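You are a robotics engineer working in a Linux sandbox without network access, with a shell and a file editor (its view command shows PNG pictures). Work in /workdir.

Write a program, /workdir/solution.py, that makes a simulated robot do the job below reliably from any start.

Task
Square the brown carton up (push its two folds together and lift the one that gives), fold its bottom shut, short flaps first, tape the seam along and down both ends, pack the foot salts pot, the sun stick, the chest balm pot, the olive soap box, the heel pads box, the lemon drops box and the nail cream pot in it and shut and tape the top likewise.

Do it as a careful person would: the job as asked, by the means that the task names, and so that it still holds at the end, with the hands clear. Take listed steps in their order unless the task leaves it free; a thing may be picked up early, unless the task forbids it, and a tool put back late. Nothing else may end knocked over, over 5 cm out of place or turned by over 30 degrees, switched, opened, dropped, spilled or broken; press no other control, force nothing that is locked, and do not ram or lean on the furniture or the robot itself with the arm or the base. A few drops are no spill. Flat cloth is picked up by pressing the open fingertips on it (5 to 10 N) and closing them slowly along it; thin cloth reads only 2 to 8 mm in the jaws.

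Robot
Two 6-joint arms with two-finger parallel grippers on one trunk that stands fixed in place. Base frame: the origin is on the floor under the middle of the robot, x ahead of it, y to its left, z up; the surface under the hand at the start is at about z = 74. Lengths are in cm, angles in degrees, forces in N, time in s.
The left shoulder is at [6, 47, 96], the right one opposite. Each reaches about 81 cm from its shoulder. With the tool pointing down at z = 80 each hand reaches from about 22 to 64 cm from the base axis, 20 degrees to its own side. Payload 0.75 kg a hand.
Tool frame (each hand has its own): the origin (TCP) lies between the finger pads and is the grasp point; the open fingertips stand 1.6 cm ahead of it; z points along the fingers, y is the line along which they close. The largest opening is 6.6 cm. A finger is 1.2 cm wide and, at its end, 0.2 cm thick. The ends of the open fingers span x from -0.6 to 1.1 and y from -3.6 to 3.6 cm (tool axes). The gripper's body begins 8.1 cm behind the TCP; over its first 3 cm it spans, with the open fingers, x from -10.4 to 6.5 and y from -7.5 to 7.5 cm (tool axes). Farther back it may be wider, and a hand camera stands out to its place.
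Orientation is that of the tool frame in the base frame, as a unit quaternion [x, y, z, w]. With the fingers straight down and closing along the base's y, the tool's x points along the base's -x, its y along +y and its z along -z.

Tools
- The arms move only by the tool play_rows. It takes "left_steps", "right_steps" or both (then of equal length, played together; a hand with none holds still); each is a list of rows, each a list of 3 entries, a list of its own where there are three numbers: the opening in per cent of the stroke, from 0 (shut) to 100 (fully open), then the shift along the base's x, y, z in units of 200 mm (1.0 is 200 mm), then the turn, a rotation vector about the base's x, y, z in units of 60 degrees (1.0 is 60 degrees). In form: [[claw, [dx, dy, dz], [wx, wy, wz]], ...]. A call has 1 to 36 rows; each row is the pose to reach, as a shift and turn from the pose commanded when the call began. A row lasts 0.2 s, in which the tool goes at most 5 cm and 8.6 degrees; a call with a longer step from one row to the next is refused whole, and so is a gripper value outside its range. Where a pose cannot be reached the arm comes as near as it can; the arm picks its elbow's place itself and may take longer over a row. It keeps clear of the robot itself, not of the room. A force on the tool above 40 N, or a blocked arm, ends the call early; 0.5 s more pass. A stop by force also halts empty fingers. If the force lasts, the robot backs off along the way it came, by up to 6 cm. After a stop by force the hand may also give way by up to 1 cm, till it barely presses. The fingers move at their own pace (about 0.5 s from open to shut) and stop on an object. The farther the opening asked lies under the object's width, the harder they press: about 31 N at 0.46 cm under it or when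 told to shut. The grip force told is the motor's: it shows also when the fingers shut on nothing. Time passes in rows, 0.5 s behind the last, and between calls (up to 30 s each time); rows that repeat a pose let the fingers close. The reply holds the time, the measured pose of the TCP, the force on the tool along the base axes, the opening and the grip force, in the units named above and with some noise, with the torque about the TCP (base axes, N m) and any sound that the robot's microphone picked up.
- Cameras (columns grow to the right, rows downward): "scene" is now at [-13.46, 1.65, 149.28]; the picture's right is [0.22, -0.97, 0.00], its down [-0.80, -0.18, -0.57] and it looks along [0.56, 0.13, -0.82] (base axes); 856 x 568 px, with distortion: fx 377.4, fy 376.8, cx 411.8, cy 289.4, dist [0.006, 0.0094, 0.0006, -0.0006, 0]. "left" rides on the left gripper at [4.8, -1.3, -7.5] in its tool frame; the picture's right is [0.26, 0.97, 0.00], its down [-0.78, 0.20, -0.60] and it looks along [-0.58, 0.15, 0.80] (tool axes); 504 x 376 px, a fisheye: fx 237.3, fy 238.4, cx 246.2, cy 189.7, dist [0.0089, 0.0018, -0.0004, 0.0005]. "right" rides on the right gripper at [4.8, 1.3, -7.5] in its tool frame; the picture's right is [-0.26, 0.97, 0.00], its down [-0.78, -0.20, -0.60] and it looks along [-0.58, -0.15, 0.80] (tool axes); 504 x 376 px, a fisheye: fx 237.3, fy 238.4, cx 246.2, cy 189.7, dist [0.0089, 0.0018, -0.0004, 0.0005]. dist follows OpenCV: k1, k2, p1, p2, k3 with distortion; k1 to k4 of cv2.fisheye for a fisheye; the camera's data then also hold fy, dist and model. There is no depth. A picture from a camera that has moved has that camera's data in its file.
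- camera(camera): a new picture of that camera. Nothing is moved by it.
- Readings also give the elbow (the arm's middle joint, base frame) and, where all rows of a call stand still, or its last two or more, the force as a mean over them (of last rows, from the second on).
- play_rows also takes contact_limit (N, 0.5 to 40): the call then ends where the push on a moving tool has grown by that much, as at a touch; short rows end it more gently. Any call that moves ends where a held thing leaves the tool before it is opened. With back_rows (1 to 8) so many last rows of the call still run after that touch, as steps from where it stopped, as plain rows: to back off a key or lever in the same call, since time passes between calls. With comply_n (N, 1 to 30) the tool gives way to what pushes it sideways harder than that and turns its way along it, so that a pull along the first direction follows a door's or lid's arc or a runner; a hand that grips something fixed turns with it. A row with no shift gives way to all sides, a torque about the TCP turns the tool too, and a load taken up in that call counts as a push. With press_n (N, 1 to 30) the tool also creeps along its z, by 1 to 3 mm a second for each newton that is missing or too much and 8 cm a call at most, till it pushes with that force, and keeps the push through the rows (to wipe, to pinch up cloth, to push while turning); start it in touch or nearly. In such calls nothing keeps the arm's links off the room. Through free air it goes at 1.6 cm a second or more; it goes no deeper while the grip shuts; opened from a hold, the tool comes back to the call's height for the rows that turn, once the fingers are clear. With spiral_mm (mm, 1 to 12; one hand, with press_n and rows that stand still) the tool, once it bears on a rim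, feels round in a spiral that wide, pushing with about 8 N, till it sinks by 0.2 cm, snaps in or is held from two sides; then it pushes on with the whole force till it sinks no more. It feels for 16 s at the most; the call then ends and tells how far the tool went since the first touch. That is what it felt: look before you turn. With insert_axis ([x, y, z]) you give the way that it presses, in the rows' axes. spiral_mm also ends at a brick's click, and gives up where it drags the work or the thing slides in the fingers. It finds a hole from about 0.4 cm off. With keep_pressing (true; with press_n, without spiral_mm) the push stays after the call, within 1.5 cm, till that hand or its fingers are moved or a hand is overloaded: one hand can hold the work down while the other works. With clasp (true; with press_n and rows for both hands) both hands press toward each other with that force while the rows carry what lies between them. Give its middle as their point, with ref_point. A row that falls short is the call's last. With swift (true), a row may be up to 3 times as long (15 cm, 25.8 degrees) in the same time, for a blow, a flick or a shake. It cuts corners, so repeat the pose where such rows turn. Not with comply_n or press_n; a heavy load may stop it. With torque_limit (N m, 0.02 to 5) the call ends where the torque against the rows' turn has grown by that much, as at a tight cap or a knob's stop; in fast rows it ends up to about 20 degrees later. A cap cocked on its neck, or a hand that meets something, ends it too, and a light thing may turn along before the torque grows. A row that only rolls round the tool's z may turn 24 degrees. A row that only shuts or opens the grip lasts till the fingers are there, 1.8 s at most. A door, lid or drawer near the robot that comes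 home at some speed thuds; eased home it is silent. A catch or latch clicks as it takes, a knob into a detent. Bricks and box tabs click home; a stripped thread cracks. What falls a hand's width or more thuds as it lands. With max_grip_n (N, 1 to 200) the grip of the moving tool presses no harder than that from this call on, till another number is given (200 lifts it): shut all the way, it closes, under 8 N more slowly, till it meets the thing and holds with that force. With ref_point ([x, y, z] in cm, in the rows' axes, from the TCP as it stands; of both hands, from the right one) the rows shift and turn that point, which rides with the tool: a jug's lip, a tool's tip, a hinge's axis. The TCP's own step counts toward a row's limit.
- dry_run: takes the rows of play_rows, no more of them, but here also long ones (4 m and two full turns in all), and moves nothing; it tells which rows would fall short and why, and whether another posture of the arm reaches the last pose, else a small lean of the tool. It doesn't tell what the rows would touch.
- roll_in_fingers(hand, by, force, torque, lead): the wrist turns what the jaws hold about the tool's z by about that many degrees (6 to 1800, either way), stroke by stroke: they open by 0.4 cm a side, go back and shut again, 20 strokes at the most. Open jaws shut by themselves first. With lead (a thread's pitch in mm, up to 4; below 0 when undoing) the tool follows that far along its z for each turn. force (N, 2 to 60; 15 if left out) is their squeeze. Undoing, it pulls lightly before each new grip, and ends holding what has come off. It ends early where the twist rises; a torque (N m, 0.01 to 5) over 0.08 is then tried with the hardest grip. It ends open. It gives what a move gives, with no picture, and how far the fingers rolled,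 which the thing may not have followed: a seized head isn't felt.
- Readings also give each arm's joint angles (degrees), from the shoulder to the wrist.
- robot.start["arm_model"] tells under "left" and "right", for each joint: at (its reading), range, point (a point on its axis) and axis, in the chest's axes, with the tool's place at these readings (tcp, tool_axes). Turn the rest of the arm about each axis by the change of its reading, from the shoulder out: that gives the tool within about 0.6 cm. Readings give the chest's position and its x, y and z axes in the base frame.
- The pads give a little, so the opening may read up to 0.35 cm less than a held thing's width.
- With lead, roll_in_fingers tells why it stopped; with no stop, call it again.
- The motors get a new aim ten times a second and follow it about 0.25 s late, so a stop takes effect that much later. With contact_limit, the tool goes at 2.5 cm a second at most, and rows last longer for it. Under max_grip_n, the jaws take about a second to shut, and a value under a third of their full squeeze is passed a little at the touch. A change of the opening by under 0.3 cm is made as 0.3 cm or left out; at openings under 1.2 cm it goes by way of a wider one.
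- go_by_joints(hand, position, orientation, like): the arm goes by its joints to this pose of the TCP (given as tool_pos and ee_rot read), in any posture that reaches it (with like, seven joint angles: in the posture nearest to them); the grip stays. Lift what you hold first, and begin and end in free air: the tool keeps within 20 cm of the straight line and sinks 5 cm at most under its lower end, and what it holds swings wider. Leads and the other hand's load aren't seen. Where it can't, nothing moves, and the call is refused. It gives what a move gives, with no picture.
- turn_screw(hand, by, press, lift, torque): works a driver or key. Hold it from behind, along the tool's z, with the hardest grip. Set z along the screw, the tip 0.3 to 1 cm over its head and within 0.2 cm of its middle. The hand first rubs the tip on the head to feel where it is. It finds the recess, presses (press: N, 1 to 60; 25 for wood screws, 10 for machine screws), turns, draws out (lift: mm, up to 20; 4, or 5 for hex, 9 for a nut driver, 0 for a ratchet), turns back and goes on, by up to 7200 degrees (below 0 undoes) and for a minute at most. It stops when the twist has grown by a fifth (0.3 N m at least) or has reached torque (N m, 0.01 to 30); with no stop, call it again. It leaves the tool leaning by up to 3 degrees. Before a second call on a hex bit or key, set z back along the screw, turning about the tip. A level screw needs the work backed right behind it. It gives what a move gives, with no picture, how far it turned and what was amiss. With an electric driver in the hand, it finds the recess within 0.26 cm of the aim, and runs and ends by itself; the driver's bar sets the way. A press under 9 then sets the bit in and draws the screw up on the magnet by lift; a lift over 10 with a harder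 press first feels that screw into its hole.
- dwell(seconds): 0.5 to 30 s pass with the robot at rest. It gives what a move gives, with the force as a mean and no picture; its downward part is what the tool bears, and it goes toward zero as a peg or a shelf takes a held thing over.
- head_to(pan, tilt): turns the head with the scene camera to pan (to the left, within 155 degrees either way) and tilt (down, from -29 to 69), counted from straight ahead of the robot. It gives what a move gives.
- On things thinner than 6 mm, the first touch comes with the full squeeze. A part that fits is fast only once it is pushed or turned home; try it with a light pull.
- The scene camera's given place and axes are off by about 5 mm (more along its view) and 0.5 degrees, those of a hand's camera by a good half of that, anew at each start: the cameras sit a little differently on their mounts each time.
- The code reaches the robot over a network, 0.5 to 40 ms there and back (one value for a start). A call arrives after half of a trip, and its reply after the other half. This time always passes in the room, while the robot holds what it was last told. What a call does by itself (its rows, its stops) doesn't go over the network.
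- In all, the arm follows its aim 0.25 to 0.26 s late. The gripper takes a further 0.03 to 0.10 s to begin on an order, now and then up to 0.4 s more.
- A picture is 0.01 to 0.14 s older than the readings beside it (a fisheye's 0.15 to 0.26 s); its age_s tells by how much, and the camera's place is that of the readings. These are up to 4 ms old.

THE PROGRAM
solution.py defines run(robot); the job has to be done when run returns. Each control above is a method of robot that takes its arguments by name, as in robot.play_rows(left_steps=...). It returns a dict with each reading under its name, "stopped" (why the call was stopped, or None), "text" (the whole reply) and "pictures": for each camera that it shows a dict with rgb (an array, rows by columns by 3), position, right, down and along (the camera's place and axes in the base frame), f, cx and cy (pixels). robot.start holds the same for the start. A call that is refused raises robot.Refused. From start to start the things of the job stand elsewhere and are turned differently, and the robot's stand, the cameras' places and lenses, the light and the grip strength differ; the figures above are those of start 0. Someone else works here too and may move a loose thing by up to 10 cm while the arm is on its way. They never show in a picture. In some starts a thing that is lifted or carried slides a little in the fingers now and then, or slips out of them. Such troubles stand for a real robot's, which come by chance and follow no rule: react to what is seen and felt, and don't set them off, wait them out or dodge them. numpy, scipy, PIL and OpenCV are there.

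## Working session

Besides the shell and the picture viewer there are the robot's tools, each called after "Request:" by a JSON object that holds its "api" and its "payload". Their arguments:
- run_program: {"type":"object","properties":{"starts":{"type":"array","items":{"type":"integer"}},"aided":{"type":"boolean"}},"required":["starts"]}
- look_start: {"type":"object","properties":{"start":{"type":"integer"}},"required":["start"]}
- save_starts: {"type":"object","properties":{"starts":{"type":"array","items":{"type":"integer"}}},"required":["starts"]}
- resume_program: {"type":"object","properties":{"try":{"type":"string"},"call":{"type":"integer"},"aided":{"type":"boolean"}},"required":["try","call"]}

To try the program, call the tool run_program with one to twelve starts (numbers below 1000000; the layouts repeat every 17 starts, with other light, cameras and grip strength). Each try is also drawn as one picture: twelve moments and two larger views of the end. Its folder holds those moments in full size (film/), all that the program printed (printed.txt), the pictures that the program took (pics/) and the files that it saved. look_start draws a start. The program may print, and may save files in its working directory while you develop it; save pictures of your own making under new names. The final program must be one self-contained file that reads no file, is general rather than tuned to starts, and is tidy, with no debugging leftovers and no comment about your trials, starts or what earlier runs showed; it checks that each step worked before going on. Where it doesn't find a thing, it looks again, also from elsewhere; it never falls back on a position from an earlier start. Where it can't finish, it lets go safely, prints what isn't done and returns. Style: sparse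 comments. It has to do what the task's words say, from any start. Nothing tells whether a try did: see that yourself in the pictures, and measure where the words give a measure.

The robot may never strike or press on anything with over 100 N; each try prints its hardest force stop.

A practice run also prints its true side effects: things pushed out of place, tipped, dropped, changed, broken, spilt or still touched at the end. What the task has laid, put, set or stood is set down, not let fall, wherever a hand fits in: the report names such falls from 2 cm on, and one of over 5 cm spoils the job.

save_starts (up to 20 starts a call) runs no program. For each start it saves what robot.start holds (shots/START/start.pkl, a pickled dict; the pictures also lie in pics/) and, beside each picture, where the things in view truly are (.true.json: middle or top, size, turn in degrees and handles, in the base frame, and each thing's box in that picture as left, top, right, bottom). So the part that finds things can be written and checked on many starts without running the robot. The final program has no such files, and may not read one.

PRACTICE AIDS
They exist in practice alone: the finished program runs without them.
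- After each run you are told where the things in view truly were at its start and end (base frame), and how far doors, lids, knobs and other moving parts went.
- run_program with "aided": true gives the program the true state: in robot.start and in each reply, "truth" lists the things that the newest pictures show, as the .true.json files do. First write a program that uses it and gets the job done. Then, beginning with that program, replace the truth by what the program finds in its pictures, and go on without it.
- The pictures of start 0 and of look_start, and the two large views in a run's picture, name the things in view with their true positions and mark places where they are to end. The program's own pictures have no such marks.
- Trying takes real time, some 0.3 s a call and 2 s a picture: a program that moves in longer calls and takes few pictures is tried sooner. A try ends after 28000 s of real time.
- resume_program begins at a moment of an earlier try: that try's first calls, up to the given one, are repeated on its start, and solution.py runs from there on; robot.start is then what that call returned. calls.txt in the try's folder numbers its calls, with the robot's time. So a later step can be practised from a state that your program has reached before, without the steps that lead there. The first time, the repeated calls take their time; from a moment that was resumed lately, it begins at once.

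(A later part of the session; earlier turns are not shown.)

```bash
cd /workdir; cat src/a_geom.py src/b_space.py src/c_arm.py
```

```text
"""Squares up, folds, tapes, packs and seals a carton with two soft arms. Units: cm, degrees, N."""
import contextlib
import copy
import functools
import itertools
import math
import time
from collections import namedtuple

import cv2
import numpy as np
from scipy.optimize import least_squares
from scipy.spatial.distance import cdist
from scipy.spatial.transform import Rotation

SIDE = {'left': 1, 'right': -1}
X, Y, Z = np.eye(3)
Pose = namedtuple('Pose', 'p R grip push', defaults=(None, None))


class Failed(Exception):
    pass


# ---------------------------------------------------------------- geometry

def vec(*a):
    return np.array(a, float)


def unit(v):
    return np.asarray(v, float) / np.linalg.norm(v)


def sin(a):
    return np.sin(np.radians(a))


def cos(a):
    return np.cos(np.radians(a))


def atan(y, x):
    return np.degrees(np.arctan2(y, x))


def wrap(a, period=360):
    return (a + period / 2) % period - period / 2


def turn(rotvec):
    return Rotation.from_rotvec(np.radians(rotvec)).as_matrix()


def turn_of(R):
    return np.degrees(Rotation.from_matrix(R).as_rotvec())


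def rx(a):
    c, s = math.cos(math.radians(a)), math.sin(math.radians(a))
    return np.array([[1, 0, 0], [0, c, -s], [0, s, c]])


def ry(a):
    c, s = math.cos(math.radians(a)), math.sin(math.radians(a))
    return np.array([[c, 0, s], [0, 1, 0], [-s, 0, c]])


def rz(a):
    c, s = math.cos(math.radians(a)), math.sin(math.radians(a))
    return np.array([[c, -s, 0], [s, c, 0], [0, 0, 1]])


def frame(z, y):
    z = unit(z)
    y = unit(y - z * (y @ z))
    return np.column_stack([np.cross(y, z), y, z])


DOWN = frame(-Z, Y)
TIP = 1.6


def tip_at(point, R, grip=None, push=None):
    return Pose(np.asarray(point, float) - TIP * R[:, 2], R, grip, push)


def shifted(pose, by):
    return pose._replace(p=pose.p + by)




# ---------------------------------------------------------------- clearance

TABLE, BOARD = 74.0, 74.9
Block = namedtuple('Block', 'centre axes half')
CUBE = np.array(list(itertools.product((-1, 1), repeat=3)))
PALM = np.array([(x, y, -9.6, 1.5) for x in (-1, 1) for y in np.linspace(-5.8, 5.8, 6)] +
                [(3, 0, -9.6, 1.6), (5.1, 0, -8.4, 1.9), (-5, 0, -13.5, 1.6), (-8.4, 0, -12, 2.5), (-10, 0, -13.3, 2.5),
                 (0, 0, -13, 3.2), (0, 0, -16.5, 3.4), (0, 0, -20, 3.8)])
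FINGERS = np.array([(x * (.5 + .13 * d), y * (.1 + .2 * d), TIP - d, .1 + .2 * d)
                    for d in (.1, 1, 2, 3.2, 4.6, 6.4) for y in (1, -1) for x in (1, -1)])


def between_corners(low, high):
    return Block((vec(*low) + high) / 2, np.eye(3), (vec(*high) - low) / 2)


def furniture(middle):
    """Table, platform, the arms' feet and the booth's walls, for a booth round that y."""
    return [between_corners(*corners) for corners in (
        ((-50, -99, 0), (120, 99, TABLE)), ((-50, -99, 0), (18.8, 99, 83.3)),
        ((0, 40, 0), (13, 54, 99)), ((0, -54, 0), (13, -40, 99)),
        ((-50, middle + 62.5, 0), (120, 150, 200)), ((-50, -150, 0), (120, middle - 62.5, 200)))]


def hand_balls(pose, grip, fingers=True):
    """The hand as balls, each a row of its middle and radius."""
    balls = np.vstack([PALM, FINGERS + np.outer(np.sign(FINGERS[:, 1]), (0, grip / 2, 0, 0))]) if fingers else PALM
    return carried(balls, pose)


def carried(balls, pose):
    return np.column_stack([pose.p + balls[:, :3] @ pose.R.T, balls[:, 3]])


def padded(balls):
    """All but the fingers keep some more distance."""
    return balls + np.outer(balls[:, 3] > 1.45, (0, 0, 0, .7))


def gap(balls, blocks):
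    if not blocks:
        return np.inf
    centre, axes, half = map(np.array, zip(*blocks))
    d = np.abs((balls[:, :3] - centre[:, None]) @ axes) - half[:, None]
    return (np.sqrt((np.maximum(d, 0) ** 2).sum(2)) + np.minimum(d.max(2), 0) - balls[:, 3]).min()


def gap_between(a, b):
    return (cdist(a[:, :3], b[:, :3]) - a[:, 3:] - b[:, 3]).min()


def route(free, a, b, detour):
    """Joint postures from a to b between which the arm is free, or None. The detour is the last resort."""
    def clear(u, v):
        n = math.ceil(np.abs(v - u).max() / 2.5) + 1
        return all(free(u + (v - u) * i / n) for i in sorted(range(1, n), key=lambda i: -(i & -i)))

    def length(*way):
        return np.linalg.norm(np.diff([a, *way, b], axis=0) * (2, 2, 2, 1, 1, .5), axis=1).sum()

    if clear(a, b):
        return [b]
    rng = np.random.default_rng(0)
    spread = rng.uniform(6, 35, (500, 1)) * (1, 1, 1, 1.3, 1.3, 1.5)
    vias = a + (b - a) * rng.uniform(-.1, 1.1, (500, 1)).clip(0, 1) + rng.normal(0, spread)
    from_a, to_b = [], []
    for via in sorted(filter(free, [*vias, *detour]), key=length):
        first, second = clear(a, via), clear(via, b)
        if first and second:
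            return [via, b]
        from_a += [via] * first
        to_b += [via] * second
        if min(len(from_a), len(to_b)) > 15:
            break
    for u, v in sorted(itertools.product(from_a[:20], to_b[:20]), key=lambda pair: length(*pair)):
        if clear(u, v):
            return [u, v, b]
    way, rest = [a], [*from_a[:3], *filter(free, detour), *to_b[:3], b]
    while rest:
        reached = [i for i, via in enumerate(rest) if clear(way[-1], via)]
        if not reached:
            return None
        way, rest = way + [rest[reached[-1]]], rest[reached[-1] + 1:]
    return way[1:]


# ---------------------------------------------------------------- cameras

UNSEEN = .4


def lens(side):
    """A hand camera's place and axes (right, down, along) in the tool frame."""
    k = SIDE[side]
    return vec(4.8, -1.3 * k, -7.5), upright(np.column_stack([(.26 * k, .97, 0), (-.78, .2 * k, -.6), (-.58, .15 * k, .8)]))


def upright(axes):
    u, _, v = np.linalg.svd(axes)
    return u @ v


def disc(radius):
    return cv2.getStructuringElement(cv2.MORPH_ELLIPSE, (2 * radius + 1,) * 2)


class View:
    def __init__(self, picture, wood=None):
        self.rgb, self.wood, self.hues = picture['rgb'], wood, {}
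        self.p = vec(*picture['position'])
        self.R = upright(np.column_stack([picture[k] for k in ('right', 'down', 'along')]))
        self.focal = vec(picture['f'], picture['fy'])
        self.middle = vec(picture['cx'], picture['cy'])
        self.dist = vec(*picture['dist'])
        self.fisheye = picture['model'] == 'fisheye'
        level = np.log(cv2.GaussianBlur(self.rgb.astype(np.float32), (0, 0), .7) + 12)
        red, green, blue = np.moveaxis(level, -1, 0)
        self.tone = np.dstack([level.mean(2), 2 * (red - green), 1.5 * (green - blue)])
        dark = self.rgb.max(2) < .36 * np.percentile(self.rgb.max(2), 90)
        self.clear = 1 - cv2.dilate(cv2.morphologyEx(dark.astype(np.uint8), cv2.MORPH_OPEN, disc(5)), disc(3))

    def slopes(self):
        dx, dy = (cv2.Sobel(self.tone, cv2.CV_32F, *order, scale=1 / 8) * self.clear[..., None] for order in ((1, 0), (0, 1)))
        return np.dstack([(dx * dx).sum(2), (dx * dy).sum(2), (dy * dy).sum(2)])

    def shares(self):
        return hue_maps(self, self.wood)

    def hue(self, names):
        """How far each pixel has one of these hues; where something else is in front, that is left open."""
        if names not in self.hues:
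            share = sum(self.shares[name] for name in names) + UNSEEN * sum(self.shares[name] for name in GAUDY - set(names))
            self.hues[names] = np.where(self.clear, share, np.float32(UNSEEN))
        return self.hues[names]

    def hide(self, *blocks):
        for block in blocks:
            corners = block.centre + (CUBE * block.half) @ block.axes.T
            if ((corners - self.p) @ self.R[:, 2] > 1).all():
                cv2.fillConvexPoly(self.clear, cv2.convexHull(self.project(corners).astype(np.int32)), 0)

    def nudged(self, error):
        return self.p + error[:3], turn(error[3:]) @ self.R

    def project(self, points, eye=None):
        p, R = eye or (self.p, self.R)
        x, y, z = np.moveaxis((np.asarray(points, float) - p) @ R, -1, 0)
        k = self.dist
        if self.fisheye:
            r = np.hypot(x, y) + 1e-9
            t = np.arctan2(r, z)
            s = t * (1 + t ** 2 * (k[0] + t ** 2 * (k[1] + t ** 2 * (k[2] + t ** 2 * k[3])))) / r
            u, v = x * s, y * s
        else:
            x, y = x / np.maximum(z, 1e-3), y / np.maximum(z, 1e-3)
            r2 = np.minimum(x * x + y * y, 4)
            s = 1 + r2 * (k[0] + r2 * (k[1] + r2 * k[4]))
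            u = x * s + 2 * k[2] * x * y + k[3] * (r2 + 2 * x * x)
            v = y * s + k[2] * (r2 + 2 * y * y) + 2 * k[3] * x * y
        return np.stack([u, v], -1) * self.focal + self.middle

    def rays(self, pixels):
        K = np.array([[self.focal[0], 0, self.middle[0]], [0, self.focal[1], self.middle[1]], [0, 0, 1]])
        undo = cv2.fisheye.undistortPoints if self.fisheye else cv2.undistortPoints
        flat = undo(np.asarray(pixels, float).reshape(-1, 1, 2), K, self.dist)[:, 0]
        return np.column_stack([flat, np.ones(len(flat))]) @ self.R.T

    def on_level(self, pixels, z):
        d = self.rays(pixels)
        return self.p + d * ((z - self.p[2]) / d[:, 2:])


# ---------------------------------------------------------------- arms

LOW = vec(-175, -104, 14, -175, -105, -175)
HIGH = vec(175, 70, 178, 175, 126, 175)
FRICTION = vec(.13, .66, .38, .15, .18, .2)
STIFFNESS = np.radians(vec(80, 220, 220, 55, 125, 9))
STROKE = 6.59
SPEED, SPIN = 3.5, 7.5
STRAIGHT_WRIST = 9
PICTURE_AGE = .3


def forward(side, q):
    """Tool position, tool axes and the six joints' axes and places."""
    k = -SIDE[side]
    R0 = rz(k * q[0])
    R1 = R0 @ ry(q[1])
    R2 = R1 @ ry(q[2])
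    R3 = R2 @ rz(k * q[3])
    R5 = R3 @ ry(q[4]) @ rz(k * q[5])
    shoulder = vec(6, -47 * k, 96)
    elbow = shoulder + R1 @ (5.955, 0, 30)
    wrist = elbow + 30 * R2[:, 2]
    axes = np.array([k * Z, R0[:, 1], R0[:, 1], k * R2[:, 2], R3[:, 1], k * R5[:, 2]])
    return wrist + 20 * R5[:, 2], R5, axes, np.array([shoulder, shoulder, elbow, wrist, wrist, wrist])


def inverse(side, p, R):
    """The joint angles that reach a pose, with the wrist bent either way."""
    w = p - 20 * R[:, 2] - vec(6, 47 * SIDE[side], 96)
    upper, fore = 30.585, 30.0
    c = (w @ w - upper ** 2 - fore ** 2) / (2 * upper * fore)
    if c > 1:
        return []
    bend = math.degrees(math.acos(max(-1, c)))
    q0 = atan(w[1], w[0])
    q1 = atan(math.hypot(w[0], w[1]), w[2]) - atan(fore * sin(bend), upper + fore * cos(bend)) - 11.22
    q2 = bend + 11.22
    M = (rz(q0) @ ry(q1 + q2)).T @ R
    q3, q4, q5 = atan(M[1, 2], M[0, 2]), atan(math.hypot(M[0, 2], M[1, 2]), M[2, 2]), atan(M[2, 1], -M[2, 0])
    k = -SIDE[side]
    return [vec(k * q0, q1, q2, k * q3 + flip, sign * q4, k * q5 + flip) for sign, flip in ((1, 0), (-1, 180))]


def room(q):
    return min((q - LOW).min(), (HIGH - q).min())


def between(a, b, t):
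    push = None
    if a.push is not None or b.push is not None:
        f0, f1 = (np.zeros(3) if e.push is None else e.push[0] for e in (a, b))
        push = f0 + (f1 - f0) * t, (b.push or a.push)[1]
    return Pose(a.p + (b.p - a.p) * t, turn(turn_of(b.R @ a.R.T) * t) @ a.R, b.grip, push)


def pushing(pose):
    return 0 if pose.push is None else np.linalg.norm(pose.push[0])


def steps_between(a, b, speed=SPEED, spin=SPIN):
    return max(1, math.ceil(max(np.linalg.norm(b.p - a.p) / speed, np.linalg.norm(turn_of(b.R @ a.R.T)) / spin) - 1e-6))


def filled(way):
    return [between(a, b, t) for a, b in zip(way, way[1:]) for t in np.linspace(0, 1, steps_between(a, b) + 1)[1:]]


class Arm:
    """One arm. Poses are true ones; commands lead them by the sag, friction and push that the soft joints need."""

    def __init__(self, side, reading):
        self.side, self.sign = side, SIDE[side]
        self.offset, self.mount, self.bias = np.zeros((3, 6))
        self.empty()
        self.read(reading)
        self.grip = self.opening
        self.restart()

    def empty(self):
        self.load, self.span, self.holds = None, 0, np.zeros((0, 4))

    def read(self, reading):
        self.joints = np.delete(vec(*reading[self.side + '_joint angles']), 2)
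        self.opening = reading[self.side + '_opening']

    def restart(self):
        self.sent = Pose(*forward(self.side, self.joints - self.sag(self.joints))[:2])
        self.q, self.aim, self.slip, self.adrift = self.joints, self.pose, np.zeros(6), True

    def pose_at(self, q):
        return Pose(*forward(self.side, q + self.offset)[:2])

    @property
    def pose(self):
        return self.pose_at(self.joints)

    @property
    def tip(self):
        return self.pose.p + TIP * self.pose.R[:, 2]

    def postures(self, pose, least=0):
        return [q for q in (wrap(q - self.offset) for q in inverse(self.side, pose.p, pose.R)) if room(q) > least]

    def posture(self, pose, near, least=0):
        return min(self.postures(pose, least), key=lambda q: np.abs(q - near).max(), default=None)

    def follow(self, q, way):
        """The postures along poses that come after q, and how far they stay from the joints' ends and from a flip."""
        postures, least = [q], room(q)
        for pose in filled([self.pose_at(q), *way]):
            following = self.posture(pose, q, -180)
            if following is None or following[4] * q[4] < 0:
                return postures, -99
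            least, q = min(least, room(following), 45 - np.abs(following - q).max()), following
            postures.append(q)
        return postures, least

    def balls(self, q, grip=None):
        p, R, _, places = forward(self.side, q + self.offset)
        forearm = np.column_stack([places[2] + np.outer(np.arange(7) / 7, places[3] - places[2]), [5.3] + [3.8] * 6])
        pose = Pose(p, R)
        return np.vstack([hand_balls(pose, max(self.span, self.grip if grip is None else grip)), forearm, carried(self.holds, pose)])

    def eye(self, view, joints, errors=None):
        """Where the hand's camera truly was for a view."""
        offset, mount = (self.offset, self.mount) if errors is None else (errors[:6], errors[6:])
        (p0, R0), (p, R) = forward(self.side, joints)[:2], forward(self.side, joints + offset)[:2]
        return p + R @ (R0.T @ (view.p - p0) + mount[:3]), R @ turn(mount[3:]) @ R0.T @ view.R

    def give(self, q, force, point):
        """How far the joints yield to a force on a point of the tool."""
        p, R, axes, places = forward(self.side, q + self.offset)
        return np.cross(axes, p + R @ point - places) @ force / 100 / STIFFNESS

    def sag(self, q):
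        sag = self.bias + vec(0, .026 * (q[1] - 8), .25, 0, 0, 0)
        return sag if self.load is None else sag + self.give(q, -self.load[0] * Z, self.load[1])

    def command(self, pose):
        q = self.posture(pose, self.q, -3)
        self.slip = np.clip(self.slip + (q - self.q) / .25, -1, 1)
        self.q, self.aim = q, pose
        if pose.grip is not None:
            self.grip = pose.grip
        lead = FRICTION * self.slip - self.sag(q)
        if pose.push is not None:
            lead += self.give(q, *pose.push)
        return Pose(*forward(self.side, q + lead)[:2], self.grip)

    def learn(self):
        """In free air: takes the error that is left into the bias, and returns it in cm."""
        error = self.joints - self.q
        if np.abs(error).max() < 6:
            self.bias = self.bias + error
            self.slip = np.where(np.abs(error) > .15, -np.sign(error), self.slip)
        return np.linalg.norm(self.pose.p - self.aim.p)


class Body:
    def __init__(self, robot):
        self.robot = robot
        self.arms = {side: Arm(side, robot.start) for side in SIDE}
        self.left, self.right = self.arms['left'], self.arms['right']
        self.head = np.zeros(6)
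        self.furniture = furniture(0)
        self.things, self.wood = {}, {}
        self.sounds = []

    def other(self, arm):
        return self.right if arm is self.left else self.left

    def obstacles(self, *but):
        return self.furniture + [block for name, block in self.things.items() if name not in but]

    def take(self, reply):
        cut_short = bool(reply['stopped']) or any('out of reach' in key for key in reply)
        for arm in self.arms.values():
            arm.read(reply)
            if cut_short:
                arm.restart()
        self.sounds += str(reply.get('heard') or '').replace(',', ' ').split()
        return not cut_short

    def go(self, speed=SPEED, spin=SPIN, hold=0, options=None, **ways):
        """Moves straight through poses, given for left, right or both. Ways of equal length keep step."""
        ways = {s: [self.arms[s].aim] + ([w] if isinstance(w, Pose) else list(w)) for s, w in ways.items()}
        counts = {s: [max(steps_between(a, b, speed, spin), math.ceil((pushing(b) - pushing(a)) / 3))
                      for a, b in zip(w, w[1:])] for s, w in ways.items()}
        if len({len(w) for w in ways.values()}) == 1:
            counts = dict.fromkeys(ways, np.max(list(counts.values()), 0))
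        poses = {s: [between(a, b, (i + 1) / n) if i + 1 < n else b for a, b, n in zip(w, w[1:], counts[s]) for i in range(n)]
                 for s, w in ways.items()}
        for s, way in poses.items():
            for pose in way:
                if not self.arms[s].postures(pose, -3):
                    raise Failed(f'the {s} arm does not reach {pose.p.round()}')
        last = {s: self.arms[s].sent for s in ways}
        rows = []
        for i in range(max(map(len, poses.values())) + hold):
            now = {s: self.arms[s].command(w[min(i, len(w) - 1)]) for s, w in poses.items()}
            n = max(steps_between(last[s], now[s], 4.9, 8.4) for s in now)
            rows += [{s: between(last[s], now[s], (j + 1) / n) for s in now} for j in range(n)]
            last = now
        return all(self.play(rows[i:i + 36], options or {}) for i in range(0, len(rows), 36))

    def move(self, arm, way, **how):
        return self.go(**{arm.side: way}, **how)

    def grip(self, arm, opening, options=None):
        """Moves the fingers only, and waits till they are there."""
        arm.grip, arm.aim = opening, arm.aim._replace(grip=opening)
        self.play([{arm.side: arm.sent._replace(grip=opening)}] * 2, options or {})

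    def play(self, rows, options):
        steps = {}
        for side in rows[0]:
            sent = self.arms[side].sent
            steps[side + '_steps'] = [[float(np.clip(100 * r[side].grip / STROKE, 0, 100)),
                                       ((r[side].p - sent.p) / 20).tolist(),
                                       (turn_of(r[side].R @ sent.R.T) / 60).tolist()] for r in rows]
        reply = self.robot.play_rows(**steps, **options)
        for side, row in rows[-1].items():
            self.arms[side].sent = row
        return self.take(reply)

    def settle(self, *arms, within=.2):
        for _ in range(2):
            off = [arm for arm in arms if arm.learn() > within]
            if not off:
                break
            self.go(**{arm.side: arm.aim for arm in off})

    def hop(self, arm, q):
        """A short move by the joints: it crosses the straight wrist, and makes the commanded pose known again."""
        p, R = forward(arm.side, q)[:2]
        try:
            done = self.take(self.robot.go_by_joints(hand=arm.side, position=p.tolist(), like=np.insert(q, 2, 0).tolist(),
                                                     orientation=Rotation.from_matrix(R).as_quat().tolist()))
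        except self.robot.Refused:
            return False
        if done:
            arm.sent, arm.q, arm.aim, arm.bias, arm.adrift = Pose(p, R), q, arm.pose_at(q), np.zeros(6), False
        return done

    def fit_postures(self, arm, pose, ahead):
        """The postures at a pose that suit the poses ahead, the best first."""
        walls, options = self.furniture[-4:], []
        for q in arm.postures(pose):
            postures, least = arm.follow(q, ahead)
            if least > 0 and min(gap(arm.balls(posture), walls) for posture in postures[::2]) > .5:
                options.append((np.abs(q - arm.q).max() / 40 + 2 * (q[4] * arm.q[4] < 0) - min(least, 15), q))
        return [q for _, q in sorted(options, key=lambda option: option[0])]

    def stops_to(self, arm, goal, grip, wary):
        blocks, other = self.obstacles(), self.other(arm).balls(self.other(arm).q)

        def clearance(q):
            balls = arm.balls(q, grip)
            return min(gap(balls, blocks), gap_between(balls, other) - 1)

        ends = [(q, clearance(q) - .3) for q in (arm.q, goal)]

        def free(q):
            most, pace = (10, 3) if wary and abs(q[4]) < STRAIGHT_WRIST else (3, 15 if wary else 40)
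            need = min(most, *(least + np.abs(q - end).max() / pace for end, least in ends))
            return room(q) > min(2, room(arm.q), room(goal)) - .1 and clearance(q) > need

        def rising(q):
            raised = [arm.posture(shifted(arm.pose_at(q), up * Z), q) for up in (8, 16)]
            return [via for via in raised if via is not None] + [vec(q0, -20, 80, *q[3:]) for q0 in (q[0], 15)]

        return route(free, arm.q, goal, rising(arm.q) + rising(goal)[::-1])

    def travel(self, arm, pose, ahead=()):
        """Goes to a pose round everything that is known."""
        grip = arm.grip if pose.grip is None else pose.grip
        for wary, goal in itertools.product((True, False), self.fit_postures(arm, pose, ahead)):
            if np.abs(goal - arm.q).max() < .5 and grip == arm.grip:
                return
            stops = self.stops_to(arm, goal, grip, wary)
            if stops:
                break
        else:
            raise Failed(f'the {arm.side} arm finds no way to {pose.p.round()}')
        way = [a + (b - a) * t for a, b in zip([arm.q] + stops, stops)
               for t in np.linspace(0, 1, math.ceil(np.abs(b - a).max() / 1.5) + 1)[1:]] or [goal]
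        if np.abs(goal - arm.q).max() > 30:
            arm.bias = np.zeros(6)
        if not self.along(arm, way, grip):
            raise Failed(f'the {arm.side} arm was stopped on its way')
        if arm.adrift:
            self.hop(arm, goal)
        self.move(arm, pose)

    def along(self, arm, way, grip):
        poses, last = [], arm.q
        for q, following in zip(way, way[1:] + [None]):
            if following is not None and abs(q[4]) < STRAIGHT_WRIST:
                continue
            pose = arm.pose_at(q)._replace(grip=grip)
            if q[4] * last[4] < 0 or np.abs(q - last).max() > 14:
                if (poses and not self.move(arm, poses)) or not self.hop(arm, q):
                    return False
                poses, last = [], q
            elif following is None or abs(following[4]) < STRAIGHT_WRIST or np.abs(following - last).max() > 12 or \
                    steps_between(arm.pose_at(last), arm.pose_at(following), 4.4, 8) > 1:
                poses, last = poses + [pose], q
        return not poses or self.move(arm, poses, speed=4.5, spin=8.1)

    def look(self, arm=None):
        camera = arm.side if arm else 'scene'
        time.sleep(PICTURE_AGE)
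        view = View(self.robot.camera(camera=camera)['pictures'][camera], self.wood.get(camera))
        view.p, view.R = arm.eye(view, arm.joints) if arm else view.nudged(self.head)
        return view
```

```bash
cd /workdir; cat src/d_fit.py src/e_calib.py src/f_items.py
```

```text
# ---------------------------------------------------------------- fitting edges to pictures

STEP, LINE, EITHER = 0, 1, 2
Edges = namedtuple('Edges', 'points kind')
Sketch = namedtuple('Sketch', 'view pixels kind shown')


def edges(lines):
    """Cuts lines (start, end, kind, number of pieces) into pieces, each with its start, middle and end."""
    points = [np.add(a, np.subtract(b, a) * ((np.arange(n)[:, None] + (0, .5, 1)) / n)[..., None]) for a, b, _, n in lines]
    return Edges(np.concatenate(points), np.repeat([line[2] for line in lines], [line[3] for line in lines]))


def sketch(view, pieces, shown=1, eye=None):
    p, R = eye or (view.p, view.R)
    return Sketch(view, view.project(pieces.points, eye), pieces.kind, shown * ((pieces.points[:, 1] - p) @ R[:, 2] > 3))


def responses(drawn, reach):
    """For each piece, its normal, and how much the picture looks like its edge at each half pixel's offset."""
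    a, middle, b = np.moveaxis(drawn.pixels, 1, 0)
    length = np.linalg.norm(b - a, axis=1)
    normal = (b - a)[:, ::-1] * (1, -1) / (length[:, None] + 1e-6)
    t = np.linspace(-.85, .85, 8)[:, None]
    along = middle[:, None] + (b - a)[:, None] * t / 2 + ((a + b) / 2 - middle)[:, None] * t ** 2
    offsets = np.arange(-reach - 3, reach + 3.1, .5)
    grid = (along[:, :, None] + normal[:, None, None] * offsets[:, None]).astype(np.float32).reshape(-1, len(offsets), 2)
    seen = cv2.remap(drawn.view.clear, grid, None, cv2.INTER_NEAREST).reshape(len(a), 8, -1)
    tone = cv2.remap(drawn.view.tone, grid, None, cv2.INTER_LINEAR).reshape(len(a), 8, -1, 3)
    seen = seen[:, :, :-12] * seen[:, :, 12:]
    step = np.linalg.norm(((tone[:, :, 8:-4] - tone[:, :, 4:-8]) * seen[..., None]).mean(1), axis=2) * 1.3
    light = tone[..., 0]
    line = ((np.minimum(light[:, :, :-12], light[:, :, 12:]) - light[:, :, 6:-6]) * seen).mean(1).clip(0) * 2
    strength = np.choose(drawn.kind[:, None], [step, line, np.maximum(step, 1.5 * line)])
    near = cv2.dilate(strength, np.ones((1, 11), np.uint8)) + 1e-4
    weight = drawn.shown * np.clip(length / 8, 0, 1)
    return normal, (strength / near) ** 3 * near / (near + .08) * weight[:, None]


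def linearised(model, x, spread, reach):
    drawn = model(x)
    normal, table = map(np.vstack, zip(*(responses(d, reach) for d in drawn)))
    middles = [np.vstack([d.pixels[:, 1] for d in sketches])
               for sketches in [drawn] + [model(x + .05 * step) for step in np.diag(spread)]]
    return ((np.array(middles[1:]) - middles[0]) * normal).sum(2).T / .05, table.astype(np.float32)


def search(model, guess, spread, reach=24):
    """The numbers, near a guess, with which the model's edges lie best on the pictures, and each piece's score."""
    rng = np.random.default_rng(0)
    guess, spread = np.asarray(guess, float), np.asarray(spread, float)
    x, one = guess, np.eye(len(guess))
    for limit, size in ((reach, 3000), (7, 400)):
        J, table = linearised(model, x, spread, limit)
        used = table.max(1) > 0
        if not used.any():
            break
        J, table = J[used], np.pad(table[used], ((0, 0), (1, 1)))
        stiffness = J.T @ J / len(J)
        crowd = rng.multivariate_normal(0 * x, np.linalg.inv(one + stiffness / (limit / 2.5) ** 2), size)
        for blur in np.repeat(np.geomspace(limit / 6, .6, 5), 2):
            soft = cv2.GaussianBlur(table, (0, 1), 2 * blur) * (1 + blur) ** .5
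            at = np.clip(np.rint(2 * (crowd @ J.T + limit) + 1), 0, table.shape[1] - 1).astype(int)
            score = soft[np.arange(len(J)), at].sum(1) - .5 * ((crowd + (x - guess) / spread) ** 2).sum(1)
            best = crowd[np.argsort(-score)[:40]]
            jitter = rng.multivariate_normal(0 * x, np.linalg.inv(4 * one + stiffness / blur ** 2 * len(x)), 400)
            crowd = np.vstack([best, best[(40 * rng.random(400) ** 2).astype(int)] + jitter])
        x = x + best[:5].mean(0) * spread
    return refine(model, x, guess, spread)


def refine(model, x, guess, spread, rounds=3):
    offsets = np.arange(-4, 4.1, .5)
    for _ in range(rounds):
        J, table = linearised(model, x, spread, 4)
        near = table * np.exp(-offsets ** 2 / 18)
        peak = near.argmax(1)
        around = table ** 2 * (np.abs(offsets - offsets[peak, None]) < 1.1)
        off = around @ offsets / (around.sum(1) + 1e-9)
        step = np.zeros(len(x))
        for _ in range(4):
            score = table[np.arange(len(table)), peak] / (1 + (off - J @ step) ** 2 / 2)
            step = np.linalg.solve(J.T * score @ J + np.eye(len(x)), J.T * score @ off - (x - guess) / spread)
        x = x + step * spread
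    return x, score


# ---------------------------------------------------------------- finding the bench, and the arms' own errors

SURVEY = [(15, 22, 93, 60, 78, 4), (13, 28, 89, 57, 81, 86), (40, -13, 150, 125, 25, 55), (71, 40, 54, -17, 92, 57),
          (80, 20, 88, -37, 78, 14), (80, 38, 63, -50, 88, -130), (28, 21, 82, 20, 79, -100)]
ARM_ERRORS = vec(1, 1, 1, 2, 2, 6, .3, .3, .3, .3, .3, .3)
HEAD_ERRORS = np.full(6, .6)


def placed(pieces, x, y, yaw, z=0):
    return pieces._replace(points=pieces.points @ rz(yaw).T + (x, y, z))


def joined(*parts):
    return Edges(*map(np.concatenate, zip(*parts)))


BOARD_EDGES = edges([line for s in (1, -1) for line in (((17 * s, -47, BOARD), (17 * s, 47, BOARD), STEP, 30),
                                                        ((-17, 47 * s, BOARD), (17, 47 * s, BOARD), STEP, 11))])
FLAT_EDGES = edges([line for s in (1, -1) for line in (
    ((5.8 * s, 3.58, 76.05), (12.3 * s, 3.58, 76.05), LINE, 2),
    ((4.68 * s, 4, 76.25), (4.68 * s, 18, 75.6), LINE, 4), ((5.09 * s, 3, 76.25), (5.09 * s, -18, 76.07), LINE, 6),
    ((12.4 * s, 4, 76.25), (12.4 * s, 18, 75.6), EITHER, 4), ((12.75 * s, 3, 76.25), (12.75 * s, -18, 76.07), EITHER, 6))]
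    + [((-12.4, 18.52, 75.6), (12.4, 18.52, 75.6), EITHER, 8), ((-12.7, -18.4, 76.07), (12.7, -18.4, 76.07), EITHER, 8)])


def best_search(model, guesses, spread, reach=24):
    return max((search(model, guess, spread, reach) for guess in guesses), key=lambda found: found[1].sum())


def find_bench(view):
    """The places (x, y, yaw) of the board and of the flat carton on it."""
    def in_sight(pieces):
        return [sketch(view, pieces, pieces.points[:, 1, 0] > 23.5)]

    both = joined(BOARD_EDGES, FLAT_EDGES)
    guesses = [(x, y, 0) for x in (35, 39, 43) for y in (-7, -2, 3)]
    near = best_search(lambda x: in_sight(placed(both, *x)), guesses, (3, 3, 3))[0]
    board, score = search(lambda x: in_sight(placed(BOARD_EDGES, *x)), near, (1, 1, 1), 10)
    if score.mean() < .2:
        raise Failed('the packing board is not to be seen')
    return board, find_flat(view, board)


def find_flat(view, near):
    guesses = [near + (x, y, 0) for x in (0, -6, 6) for y in (0, -6, 6)]
    flat, score = best_search(lambda x: [sketch(view, placed(FLAT_EDGES, *x))], guesses, (3, 3, 4))
    if score.mean() < .12:
        raise Failed('the flat carton is not to be seen')
    return flat


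def find_sheet(view):
    """The instruction sheet, which leans back behind the board."""
    axes, half = ry(29.4), vec(.2, 21, 15)
    middle = 15 * axes[:, 2] + 74.3 * Z
    a, b, c, d = (middle + axes @ (half * (0, i, k)) for i, k in ((-1, -1), (1, -1), (1, 1), (-1, 1)))
    outline = edges([(a, b, STEP, 12), (b, c, STEP, 9), (c, d, STEP, 12), (d, a, STEP, 9)])
    guesses = [(x, y, 0) for x in (60, 66, 72) for y in range(-20, 21, 8)]
    (x, y, yaw), score = best_search(lambda x: [sketch(view, placed(outline, *x))], guesses, (4, 4, 8), 30)
    if score.mean() < .2:
        raise Failed('the instruction sheet is not to be seen')
    return Block(rz(yaw) @ middle + (x, y, 0), rz(yaw) @ axes, half)


def ring(x, y, z, radius, count, kind):
    a = (np.arange(count)[:, None] + (0, .5, 1)) * 360 / count
    return Edges(np.stack([x + radius * cos(a), y + radius * sin(a), z + 0 * a], -1), np.full(count, kind))


GUN_EDGES = joined(ring(3.75, .95, 80.3, 5.4, 14, STEP), ring(3.75, .95, 80.3, 3.67, 12, EITHER), edges([
    ((-15.3, -3, 79.3), (-2.7, -3, 79.3), STEP, 6), ((-15.3, -.7, 79.3), (-2.7, -.7, 79.3), STEP, 6),
    ((-15.3, -3, 79.3), (-15.3, -.7, 79.3), STEP, 1), ((-2.7, -3, 79.3), (-2.7, -.7, 79.3), STEP, 1)]))
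GUN_PARTS = {'gun handle': ((-15.6, -3.5, 75.5), (-2, -.3, 79.6)), 'gun roll': ((-1.8, -4.6, 75), (9.3, 6.5, 80.5)),
             'gun head': ((8, -6.6, 75), (15.8, 2, 80.6))}


def find_gun(views, near, spread=(3, 3, 5), offsets=(0, -6, 6)):
    guesses = [near + (x, y, 0) for x in offsets for y in offsets]
    gun, score = best_search(lambda x: [sketch(view, placed(GUN_EDGES, *x)) for view in views], guesses, spread)
    return gun if score.mean() > .2 else None


def gun_blocks(gun):
    blocks = {name: between_corners(*corners) for name, corners in GUN_PARTS.items()}
    return {name: Block(rz(gun[2]) @ b.centre + (*gun[:2], 0), rz(gun[2]), b.half) for name, b in blocks.items()}


def arm_errors(arm, shots, bench):
    """First guess of an arm's joint offsets and camera mount, from where each of its views was truly taken."""
    eyes = []
    for view, joints in shots:
        roll = forward(arm.side, joints)[1][:, 2]
        error, score = best_search(lambda x: [sketch(view, bench, eye=view.nudged(x))],
                                   [np.r_[0, 0, 0, roll * a] for a in (0, -8, 8)], (1, 1, 1, 3, 3, 3), 30)
        if score.sum() > 22:
            eyes.append((view, joints, view.nudged(error)))
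    if len(eyes) < 4:
        raise Failed(f'the {arm.side} camera does not make out the bench')

    def misfit(x):
        pairs = [(arm.eye(view, joints, x), seen) for view, joints, seen in eyes]
        return np.concatenate([x / ARM_ERRORS] + [np.r_[(a[0] - b[0]) / .2, turn_of(a[1] @ b[1].T) / .4] for a, b in pairs])

    return least_squares(misfit, np.zeros(12), loss='soft_l1').x


def fit_errors(body, scene, shots, board, flat):
    """Sets the errors of both arms and of the scene camera so that all views agree; returns the board's place."""
    def bench(x):
        return joined(placed(BOARD_EDGES, *x[:3]), placed(FLAT_EDGES, *x[3:6]))

    def model(x):
        pieces = bench(x)
        return [sketch(scene, pieces, eye=scene.nudged(x[6:12]))] + [
            sketch(view, pieces, eye=arm.eye(view, joints, errors))
            for arm, errors in ((body.left, x[12:24]), (body.right, x[24:])) for view, joints in shots[arm.side]]

    guess = np.r_[board, flat, np.zeros(30)]
    spread = np.r_[np.full(6, 2), HEAD_ERRORS, ARM_ERRORS, ARM_ERRORS]
    x = np.concatenate([guess[:12]] + [arm_errors(arm, shots[arm.side], bench(guess)) for arm in (body.left, body.right)])
    x, score = refine(model, x, guess, spread, 6)
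    body.head = x[6:12]
    for arm, errors in ((body.left, x[12:24]), (body.right, x[24:])):
        arm.offset, arm.mount = errors[:6], errors[6:]
        arm.aim = arm.pose_at(arm.q)
    return x[:3], x[3:6]


# ---------------------------------------------------------------- finding the goods

HUES = {'blue': [(-.65, -.75), (-.9, -.95), (-1.15, -1.1)], 'purple': [(-.03, -.7), (.1, -.9), (.28, -1.2)],
        'pink': [(.38, -.4), (.6, -.55), (.42, -.66)], 'green': [(-.36, .33), (-.55, .3)],
        'yellow': [(.05, .75), (-.05, 1.05), (.15, 1.1)], 'orange': [(.65, .65), (.5, .5), (.7, .85)],
        'red': [(.65, -.15), (1, -.05), (1.4, .1)], 'white': [(-.2, -.3)],
        'grey': [(-.39, -.45)], 'wood': [(0, 0), (.1, .03), (-.1, -.08), (.25, .18)]}
GAUDY = {'blue', 'purple', 'pink', 'green', 'yellow'}


def hue_maps(view, wood):
    """How far each pixel has each hue; wood is the board's own tone for this camera."""
    tone = view.tone - wood
    like = {name: np.max([np.exp(-((tone[..., 1] - a) ** 2 + (tone[..., 2] - b) ** 2) / .035) for a, b in hues], 0)
            for name, hues in HUES.items()}
    bright = np.clip((tone[..., 0] - .25) / .15, 0, 1)
    like['white'], like['grey'] = like['white'] + like['grey'] * bright, like['grey'] * (1 - bright)
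    total = sum(like.values()) + 1e-3
    return {name: (share / total).astype(np.float32) for name, share in like.items()}


def wood_tone(views, board):
    spots = np.array([(x, y, BOARD) for x in range(-12, 17, 2) for y in range(-44, 45, 2) if abs(y) > 19])
    spots = spots @ rz(board[2]).T + (*board[:2], 0)
    return np.median(np.vstack([sample(view.tone, view.project(spots))[sample(view.clear, view.project(spots)) > 0]
                                for view in views]), 0)


def sample(image, pixels, outside=0):
    flat = pixels.reshape(-1, 2).astype(np.float32)
    grid = np.resize(flat, (len(flat) // 1000 + 1, 1000, 2))
    values = cv2.remap(image, grid, None, cv2.INTER_LINEAR, borderValue=(outside,) * 3)
    return values.reshape(-1, *image.shape[2:])[:len(flat)].reshape(*pixels.shape[:-1], *image.shape[2:])


class Item:
    """A pot or a box. It is painted in bands, each (up to this share of its height, its hues)."""

    def __init__(self, name, size, mark, *bands):
        self.name, self.mark, self.round = name, mark, len(size) == 2
        self.size = vec(size[0], *size[-2:])
        self.centre = self.axes = None
        self.views, self.known = [], False
        angles = np.arange(12) * 30
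        ring = np.column_stack([cos(angles), sin(angles)]) if self.round else vec((1, 1), (-1, 1), (-1, -1), (1, -1))
        n = len(ring)
        self.corners = np.vstack([np.column_stack([ring, np.full(n, z)]) for z in (-1, 1)]) * self.size / 2
        one, following = np.eye(2 * n), np.roll(np.arange(n), -1)
        low, high = one[:n], one[n:]
        across, ups = ((.5,), (.08, .25, .42, .58, .75, .92)) if self.round else ((.12, .5, .88), (.08, .3, .5, .7, .92))
        spots = [((1 - u) * ((1 - t) * low[i] + t * low[k]) + u * ((1 - t) * high[i] + t * high[k]), i, u)
                 for i, k in enumerate(following) for t in across for u in ups]
        spots += [(r * cap[i] + (1 - r) * cap.mean(0), n + u, u) for u, cap in enumerate((low, high))
                  for i in range(0, n, n // 4) for r in (.3, .8)]
        self.spots, self.spot_face, heights = map(np.array, zip(*spots))
        self.spot_band = np.searchsorted([band[0] for band in bands], heights)
        self.hues = [band[1:] for band in bands]
        rims = [(i, k, i, n) for i, k in enumerate(following)] + [(n + i, n + k, i, n + 1) for i, k in enumerate(following)]
        self.rims = np.array(rims + [(k, n + k, i, k) for i, k in enumerate(following)])
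        sides = np.cross(self.corners[following] - self.corners[:n], Z) * self.size[2]
        cap = self.size[0] * self.size[1] * (.75 if self.round else 1)
        self.faces = np.vstack([sides, -cap * Z, cap * Z])
        self.face_middles = np.vstack([(self.corners[:n] + self.corners[n + following]) / 2, np.outer((-.5, .5), self.size * Z)])

    @property
    def tilt(self):
        return math.degrees(math.acos(min(1, abs(self.axes[2, 2]))))

    def block(self):
        return Block(self.centre, self.axes, self.size / 2 * ((.9, .9, 1) if self.round else 1))

    def blocks(self):
        """Its shape more closely than the one block tells it."""
        if not self.round:
            return [self.block()]
        return [Block(self.centre, self.axes @ rz(spin), self.size / 2 * (.93, .54, 1)) for spin in (0, 60, 120)]

    def held(self, tool, hold):
        """The item as it would be with the tool at that pose."""
        moved = copy.copy(self)
        moved.axes = tool.R @ hold.R.T
        moved.centre, moved.views = tool.p - moved.axes @ hold.p, []
        return moved

    def likeness(self, view, centres, axes, outline=True):
        """How well each of these poses explains a view: about 1 for the colour, and as much for the outline."""
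        pixels = view.project(centres[:, None] + self.corners @ axes.transpose(0, 2, 1))
        eye = np.einsum('hi,hij->hj', view.p - centres, axes)
        distance = np.linalg.norm(eye, axis=1)
        facing = ((eye[:, None] - self.face_middles) * self.faces).sum(2) / distance[:, None]
        area = facing.clip(0)[:, self.spot_face] / np.bincount(self.spot_face)[self.spot_face]
        at, painted = self.spots @ pixels, np.zeros(area.shape)
        for i, hues in enumerate(self.hues):
            painted[:, self.spot_band == i] = sample(view.hue(hues), at[:, self.spot_band == i], UNSEEN)
        nearness = distance.mean() / distance
        score = ((2 * painted - .9) * area).sum(1) * nearness ** 2 / (self.size[0] * self.size[2])
        if not outline:
            return score
        a, b = pixels[:, self.rims[:, 0]], pixels[:, self.rims[:, 1]]
        length = np.linalg.norm(b - a, axis=2) + 1e-6
        nx, ny = np.moveaxis((b - a)[..., ::-1] * (1, -1) / length[..., None], -1, 0)[..., None]
        length = length * (facing[:, self.rims[:, 2]] * facing[:, self.rims[:, 3]] < 0)
        along = a[:, :, None] + (b - a)[:, :, None] * vec(.12, .38, .62, .88)[:, None]
        xx, xy, yy = np.moveaxis(sample(view.slopes, along), -1, 0)
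        edge = np.sqrt((xx * nx * nx + 2 * xy * nx * ny + yy * ny * ny).clip(0))
        usual = 2 * (self.size[0] + self.size[2]) * view.focal[0] / distance.mean()
        return score + ((2 * edge / (edge + .07) - .5).mean(2) * length).sum(1) / usual

    def shows_in(self, view):
        return self.likeness(view, self.centre[None], self.axes[None])[0] > .5

    def posed(self, x, floor):
        """Poses from rows of (x, y, spin, tilt about x, tilt about y, lift), and how far either end is off the floor."""
        axes = (Rotation.from_rotvec(np.radians(x[:, 3:6] * (1, 1, 0))) * Rotation.from_euler('z', x[:, 2:3], True)).as_matrix()
        corners = self.corners @ axes.transpose(0, 2, 1) + x[:, None, :3] * (1, 1, 0)
        ends = (floor(corners) - corners[..., 2]).reshape(len(x), 2, -1).max(2)
        return np.column_stack([x[:, :2], ends.max(1) + x[:, 5]]), axes, np.ptp(ends, axis=1)

    def best_pose(self, views, floor, crowd, spread, rounds):
        rng = np.random.default_rng(0)
        for i in range(rounds):
            centres, axes, unborne = self.posed(crowd, floor)
            score = sum(self.likeness(view, centres, axes) for view in views) / len(views) - .2 * crowd[:, 5] ** 2
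            if spread[3]:
                score -= .05 * unborne.clip(0, 3) + .05
            order = np.argsort(-score)[:16]
            best, top = crowd[order], score[order[0]]
            crowd = np.vstack([best, best[(16 * rng.random(150) ** 1.5).astype(int)] + rng.normal(0, spread * .75 ** i, (150, 6))])
        return top, best[0]

    def fit(self, views, floor, near, within=2.5):
        """Takes the pose round a place that suits the views best, standing or toppled, and returns how well it does."""
        rng = np.random.default_rng(1)
        spin = 0 if self.round else 1
        crowd = np.column_stack([near[:2] + rng.uniform(-within, within, (1400, 2)), spin * rng.uniform(0, 180, 1400),
                                 np.zeros((1400, 3))])
        crowd[::2, 3] = 180
        standing = self.best_pose(views, floor, crowd[:600], vec(.6, .6, 15 * spin, 0, 0, 0), 9)
        heading, tilt = rng.uniform(0, 360, 1400), np.minimum(rng.uniform(15, 130, 1400), 90)
        crowd[:, 3:5] = np.column_stack([-sin(heading), cos(heading)]) * tilt[:, None]
        crowd[:, 2] = spin * (heading + 90 * rng.integers(0, 2, 1400))
        toppled = self.best_pose(views, floor, crowd, vec(.6, .6, 10 * spin, 10, 10, .15), 13)
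        score, x = toppled if toppled[0] > standing[0] and np.hypot(*toppled[1][3:5]) > 12 else standing
        self.centre, self.axes = (part[0] for part in self.posed(x[None], floor)[:2])
        return score

    def adjust(self, views, spread, about):
        """Shifts and turns it, in the axes of a pose and about that, to suit the views; returns how well the last one does."""
        rng = np.random.default_rng(0)
        crowd = np.vstack([np.zeros(6), rng.normal(0, spread, (600, 6))])
        for i in range(9):
            turns = Rotation.from_rotvec(np.radians(crowd[:, 3:] @ about.R.T)).as_matrix()
            centres, axes = about.p + turns @ (self.centre - about.p) + crowd[:, :3] @ about.R.T, turns @ self.axes
            scores = [self.likeness(view, centres, axes) for view in views]
            order = np.argsort(((crowd / (spread + 1e-9)) ** 2).sum(1) * .01 - sum(scores))[:16]
            best = crowd[order]
            crowd = np.vstack([best, best[(16 * rng.random(150) ** 1.5).astype(int)] + rng.normal(0, spread * .6 * .7 ** i, (150, 6))])
        self.centre, self.axes = centres[order[0]], axes[order[0]]
        return scores[-1][order[0]]

    def track(self, view):
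        """Corrects the pose a little by a view from close by; says whether the item is still there."""
        was, upright = Pose(self.centre, np.eye(3)), self.tilt < 1
        spread = vec(.5, .5, .15, 0, 0, 0 if self.round else 5) if upright else vec(.5, .5, .3, 3, 3, 3)
        score = self.adjust(self.views[-1:] * (not upright) + [view], spread, was); self.score = score
        return score > .55 and math.dist(was.p, self.centre) < 1.6

    def hold_seen(self, view, tool, hold):
        """How it sits in the fingers, as the hand's own camera shows it. A swivel has to show clearly to count."""
        straight, swivelled = self.held(tool, hold), self.held(tool, hold)
        scores = straight.adjust([view], vec(.6, .05, .5, 0, 0, 0), tool), swivelled.adjust([view], vec(.6, .05, .5, 0, 25, 0), tool)
        held = swivelled if scores[1] > scores[0] + .2 else straight; self.score = max(scores)
        return hold._replace(p=(tool.p - held.centre) @ held.axes, R=held.axes.T @ tool.R) if max(scores) > .6 else hold

    def likely_places(self, view, floor, count=3):
        spots = np.array([(x, y, 77.5) for x in np.arange(20, 78, 1.5) for y in np.arange(-66, 66, 1.5)])
        marked = sample(cv2.blur(view.shares[self.mark] * view.clear, (21, 21)), view.project(spots))
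        spots, marked = spots[marked > .005], marked[marked > .005]
        places = []
        if len(spots):
            rests = ((0, 0, 0, 0), (90, 0, 0, 0), (90, 0, 70, 0), (0, 90, 0, 0), (0, -90, 0, 0), (90, 0, -90, 0))
            poses = [self.posed(np.column_stack([spots[:, :2], np.tile(rest, (len(spots), 1))]), floor) for rest in rests]
            scores = np.max([self.likeness(view, *pose[:2], outline=False) for pose in poses], 0) + 6 * marked.clip(0, .08)
            for spot in spots[np.argsort(-scores)]:
                if len(places) < count and all(np.linalg.norm(spot - place) > 5 for place in places):
                    places.append(spot)
        return places

    def balls(self):
        """The item as balls, in its own frame."""
        width, thickness, height = self.size
        return np.array([(x, 0, z, thickness / 2) for x in {(thickness - width) / 2, (width - thickness) / 2}
                         for z in np.linspace(thickness - height, height - thickness, 3).clip(-9, 9) / 2])

    def holds(self):
        """Ways to hold it, by their pitch from its top; each has its worth, and the tool's poses in the item's frame."""
        reach = self.size[2] / 2
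        for pitch, depth, past in itertools.product(range(-180, 180, 15), {1.2, 2, min(3, reach)}, (1, .3)):
            if past < 1 and not 25 < abs(pitch) < 155:
                continue
            for end in (1, -1) if 70 < abs(pitch) < 110 else (np.sign(cos(pitch)),):
                turns = [rz(spin) @ ry(pitch) @ DOWN for spin in range(0, 360, 15 if self.round else 90)]
                yield pitch, min(depth, 2.2) / 2 + past - abs(wrap(pitch, 180)) / 90, [
                    tip_at(end * (reach - depth) * Z + past * R[:, 2], R, min(STROKE, self.width(R) + 3)) for R in turns]

    def width(self, R):
        return self.size[0] if self.round else np.abs(R[:, 1]) @ self.size


def goods():
    return [Item('foot salts pot', (4.6, 7.5), 'purple', (1, 'purple')),
            Item('sun stick', (3.6, 7.8), 'orange', (.6, 'orange'), (1, 'white')),
            Item('chest balm pot', (5, 4.2), 'blue', (1, 'blue')),
            Item('olive soap box', (5, 3, 7.5), 'green', (1, 'green')),
            Item('heel pads box', (5, 2.8, 7), 'red', (.2, 'red'), (1, 'white', 'red')),
            Item('lemon drops box', (4.5, 3.2, 6), 'yellow', (.35, 'yellow', 'green'), (.95, 'yellow'), (1, 'yellow', 'green')),
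            Item('nail cream pot', (4.2, 5), 'pink', (1, 'pink'))]
```

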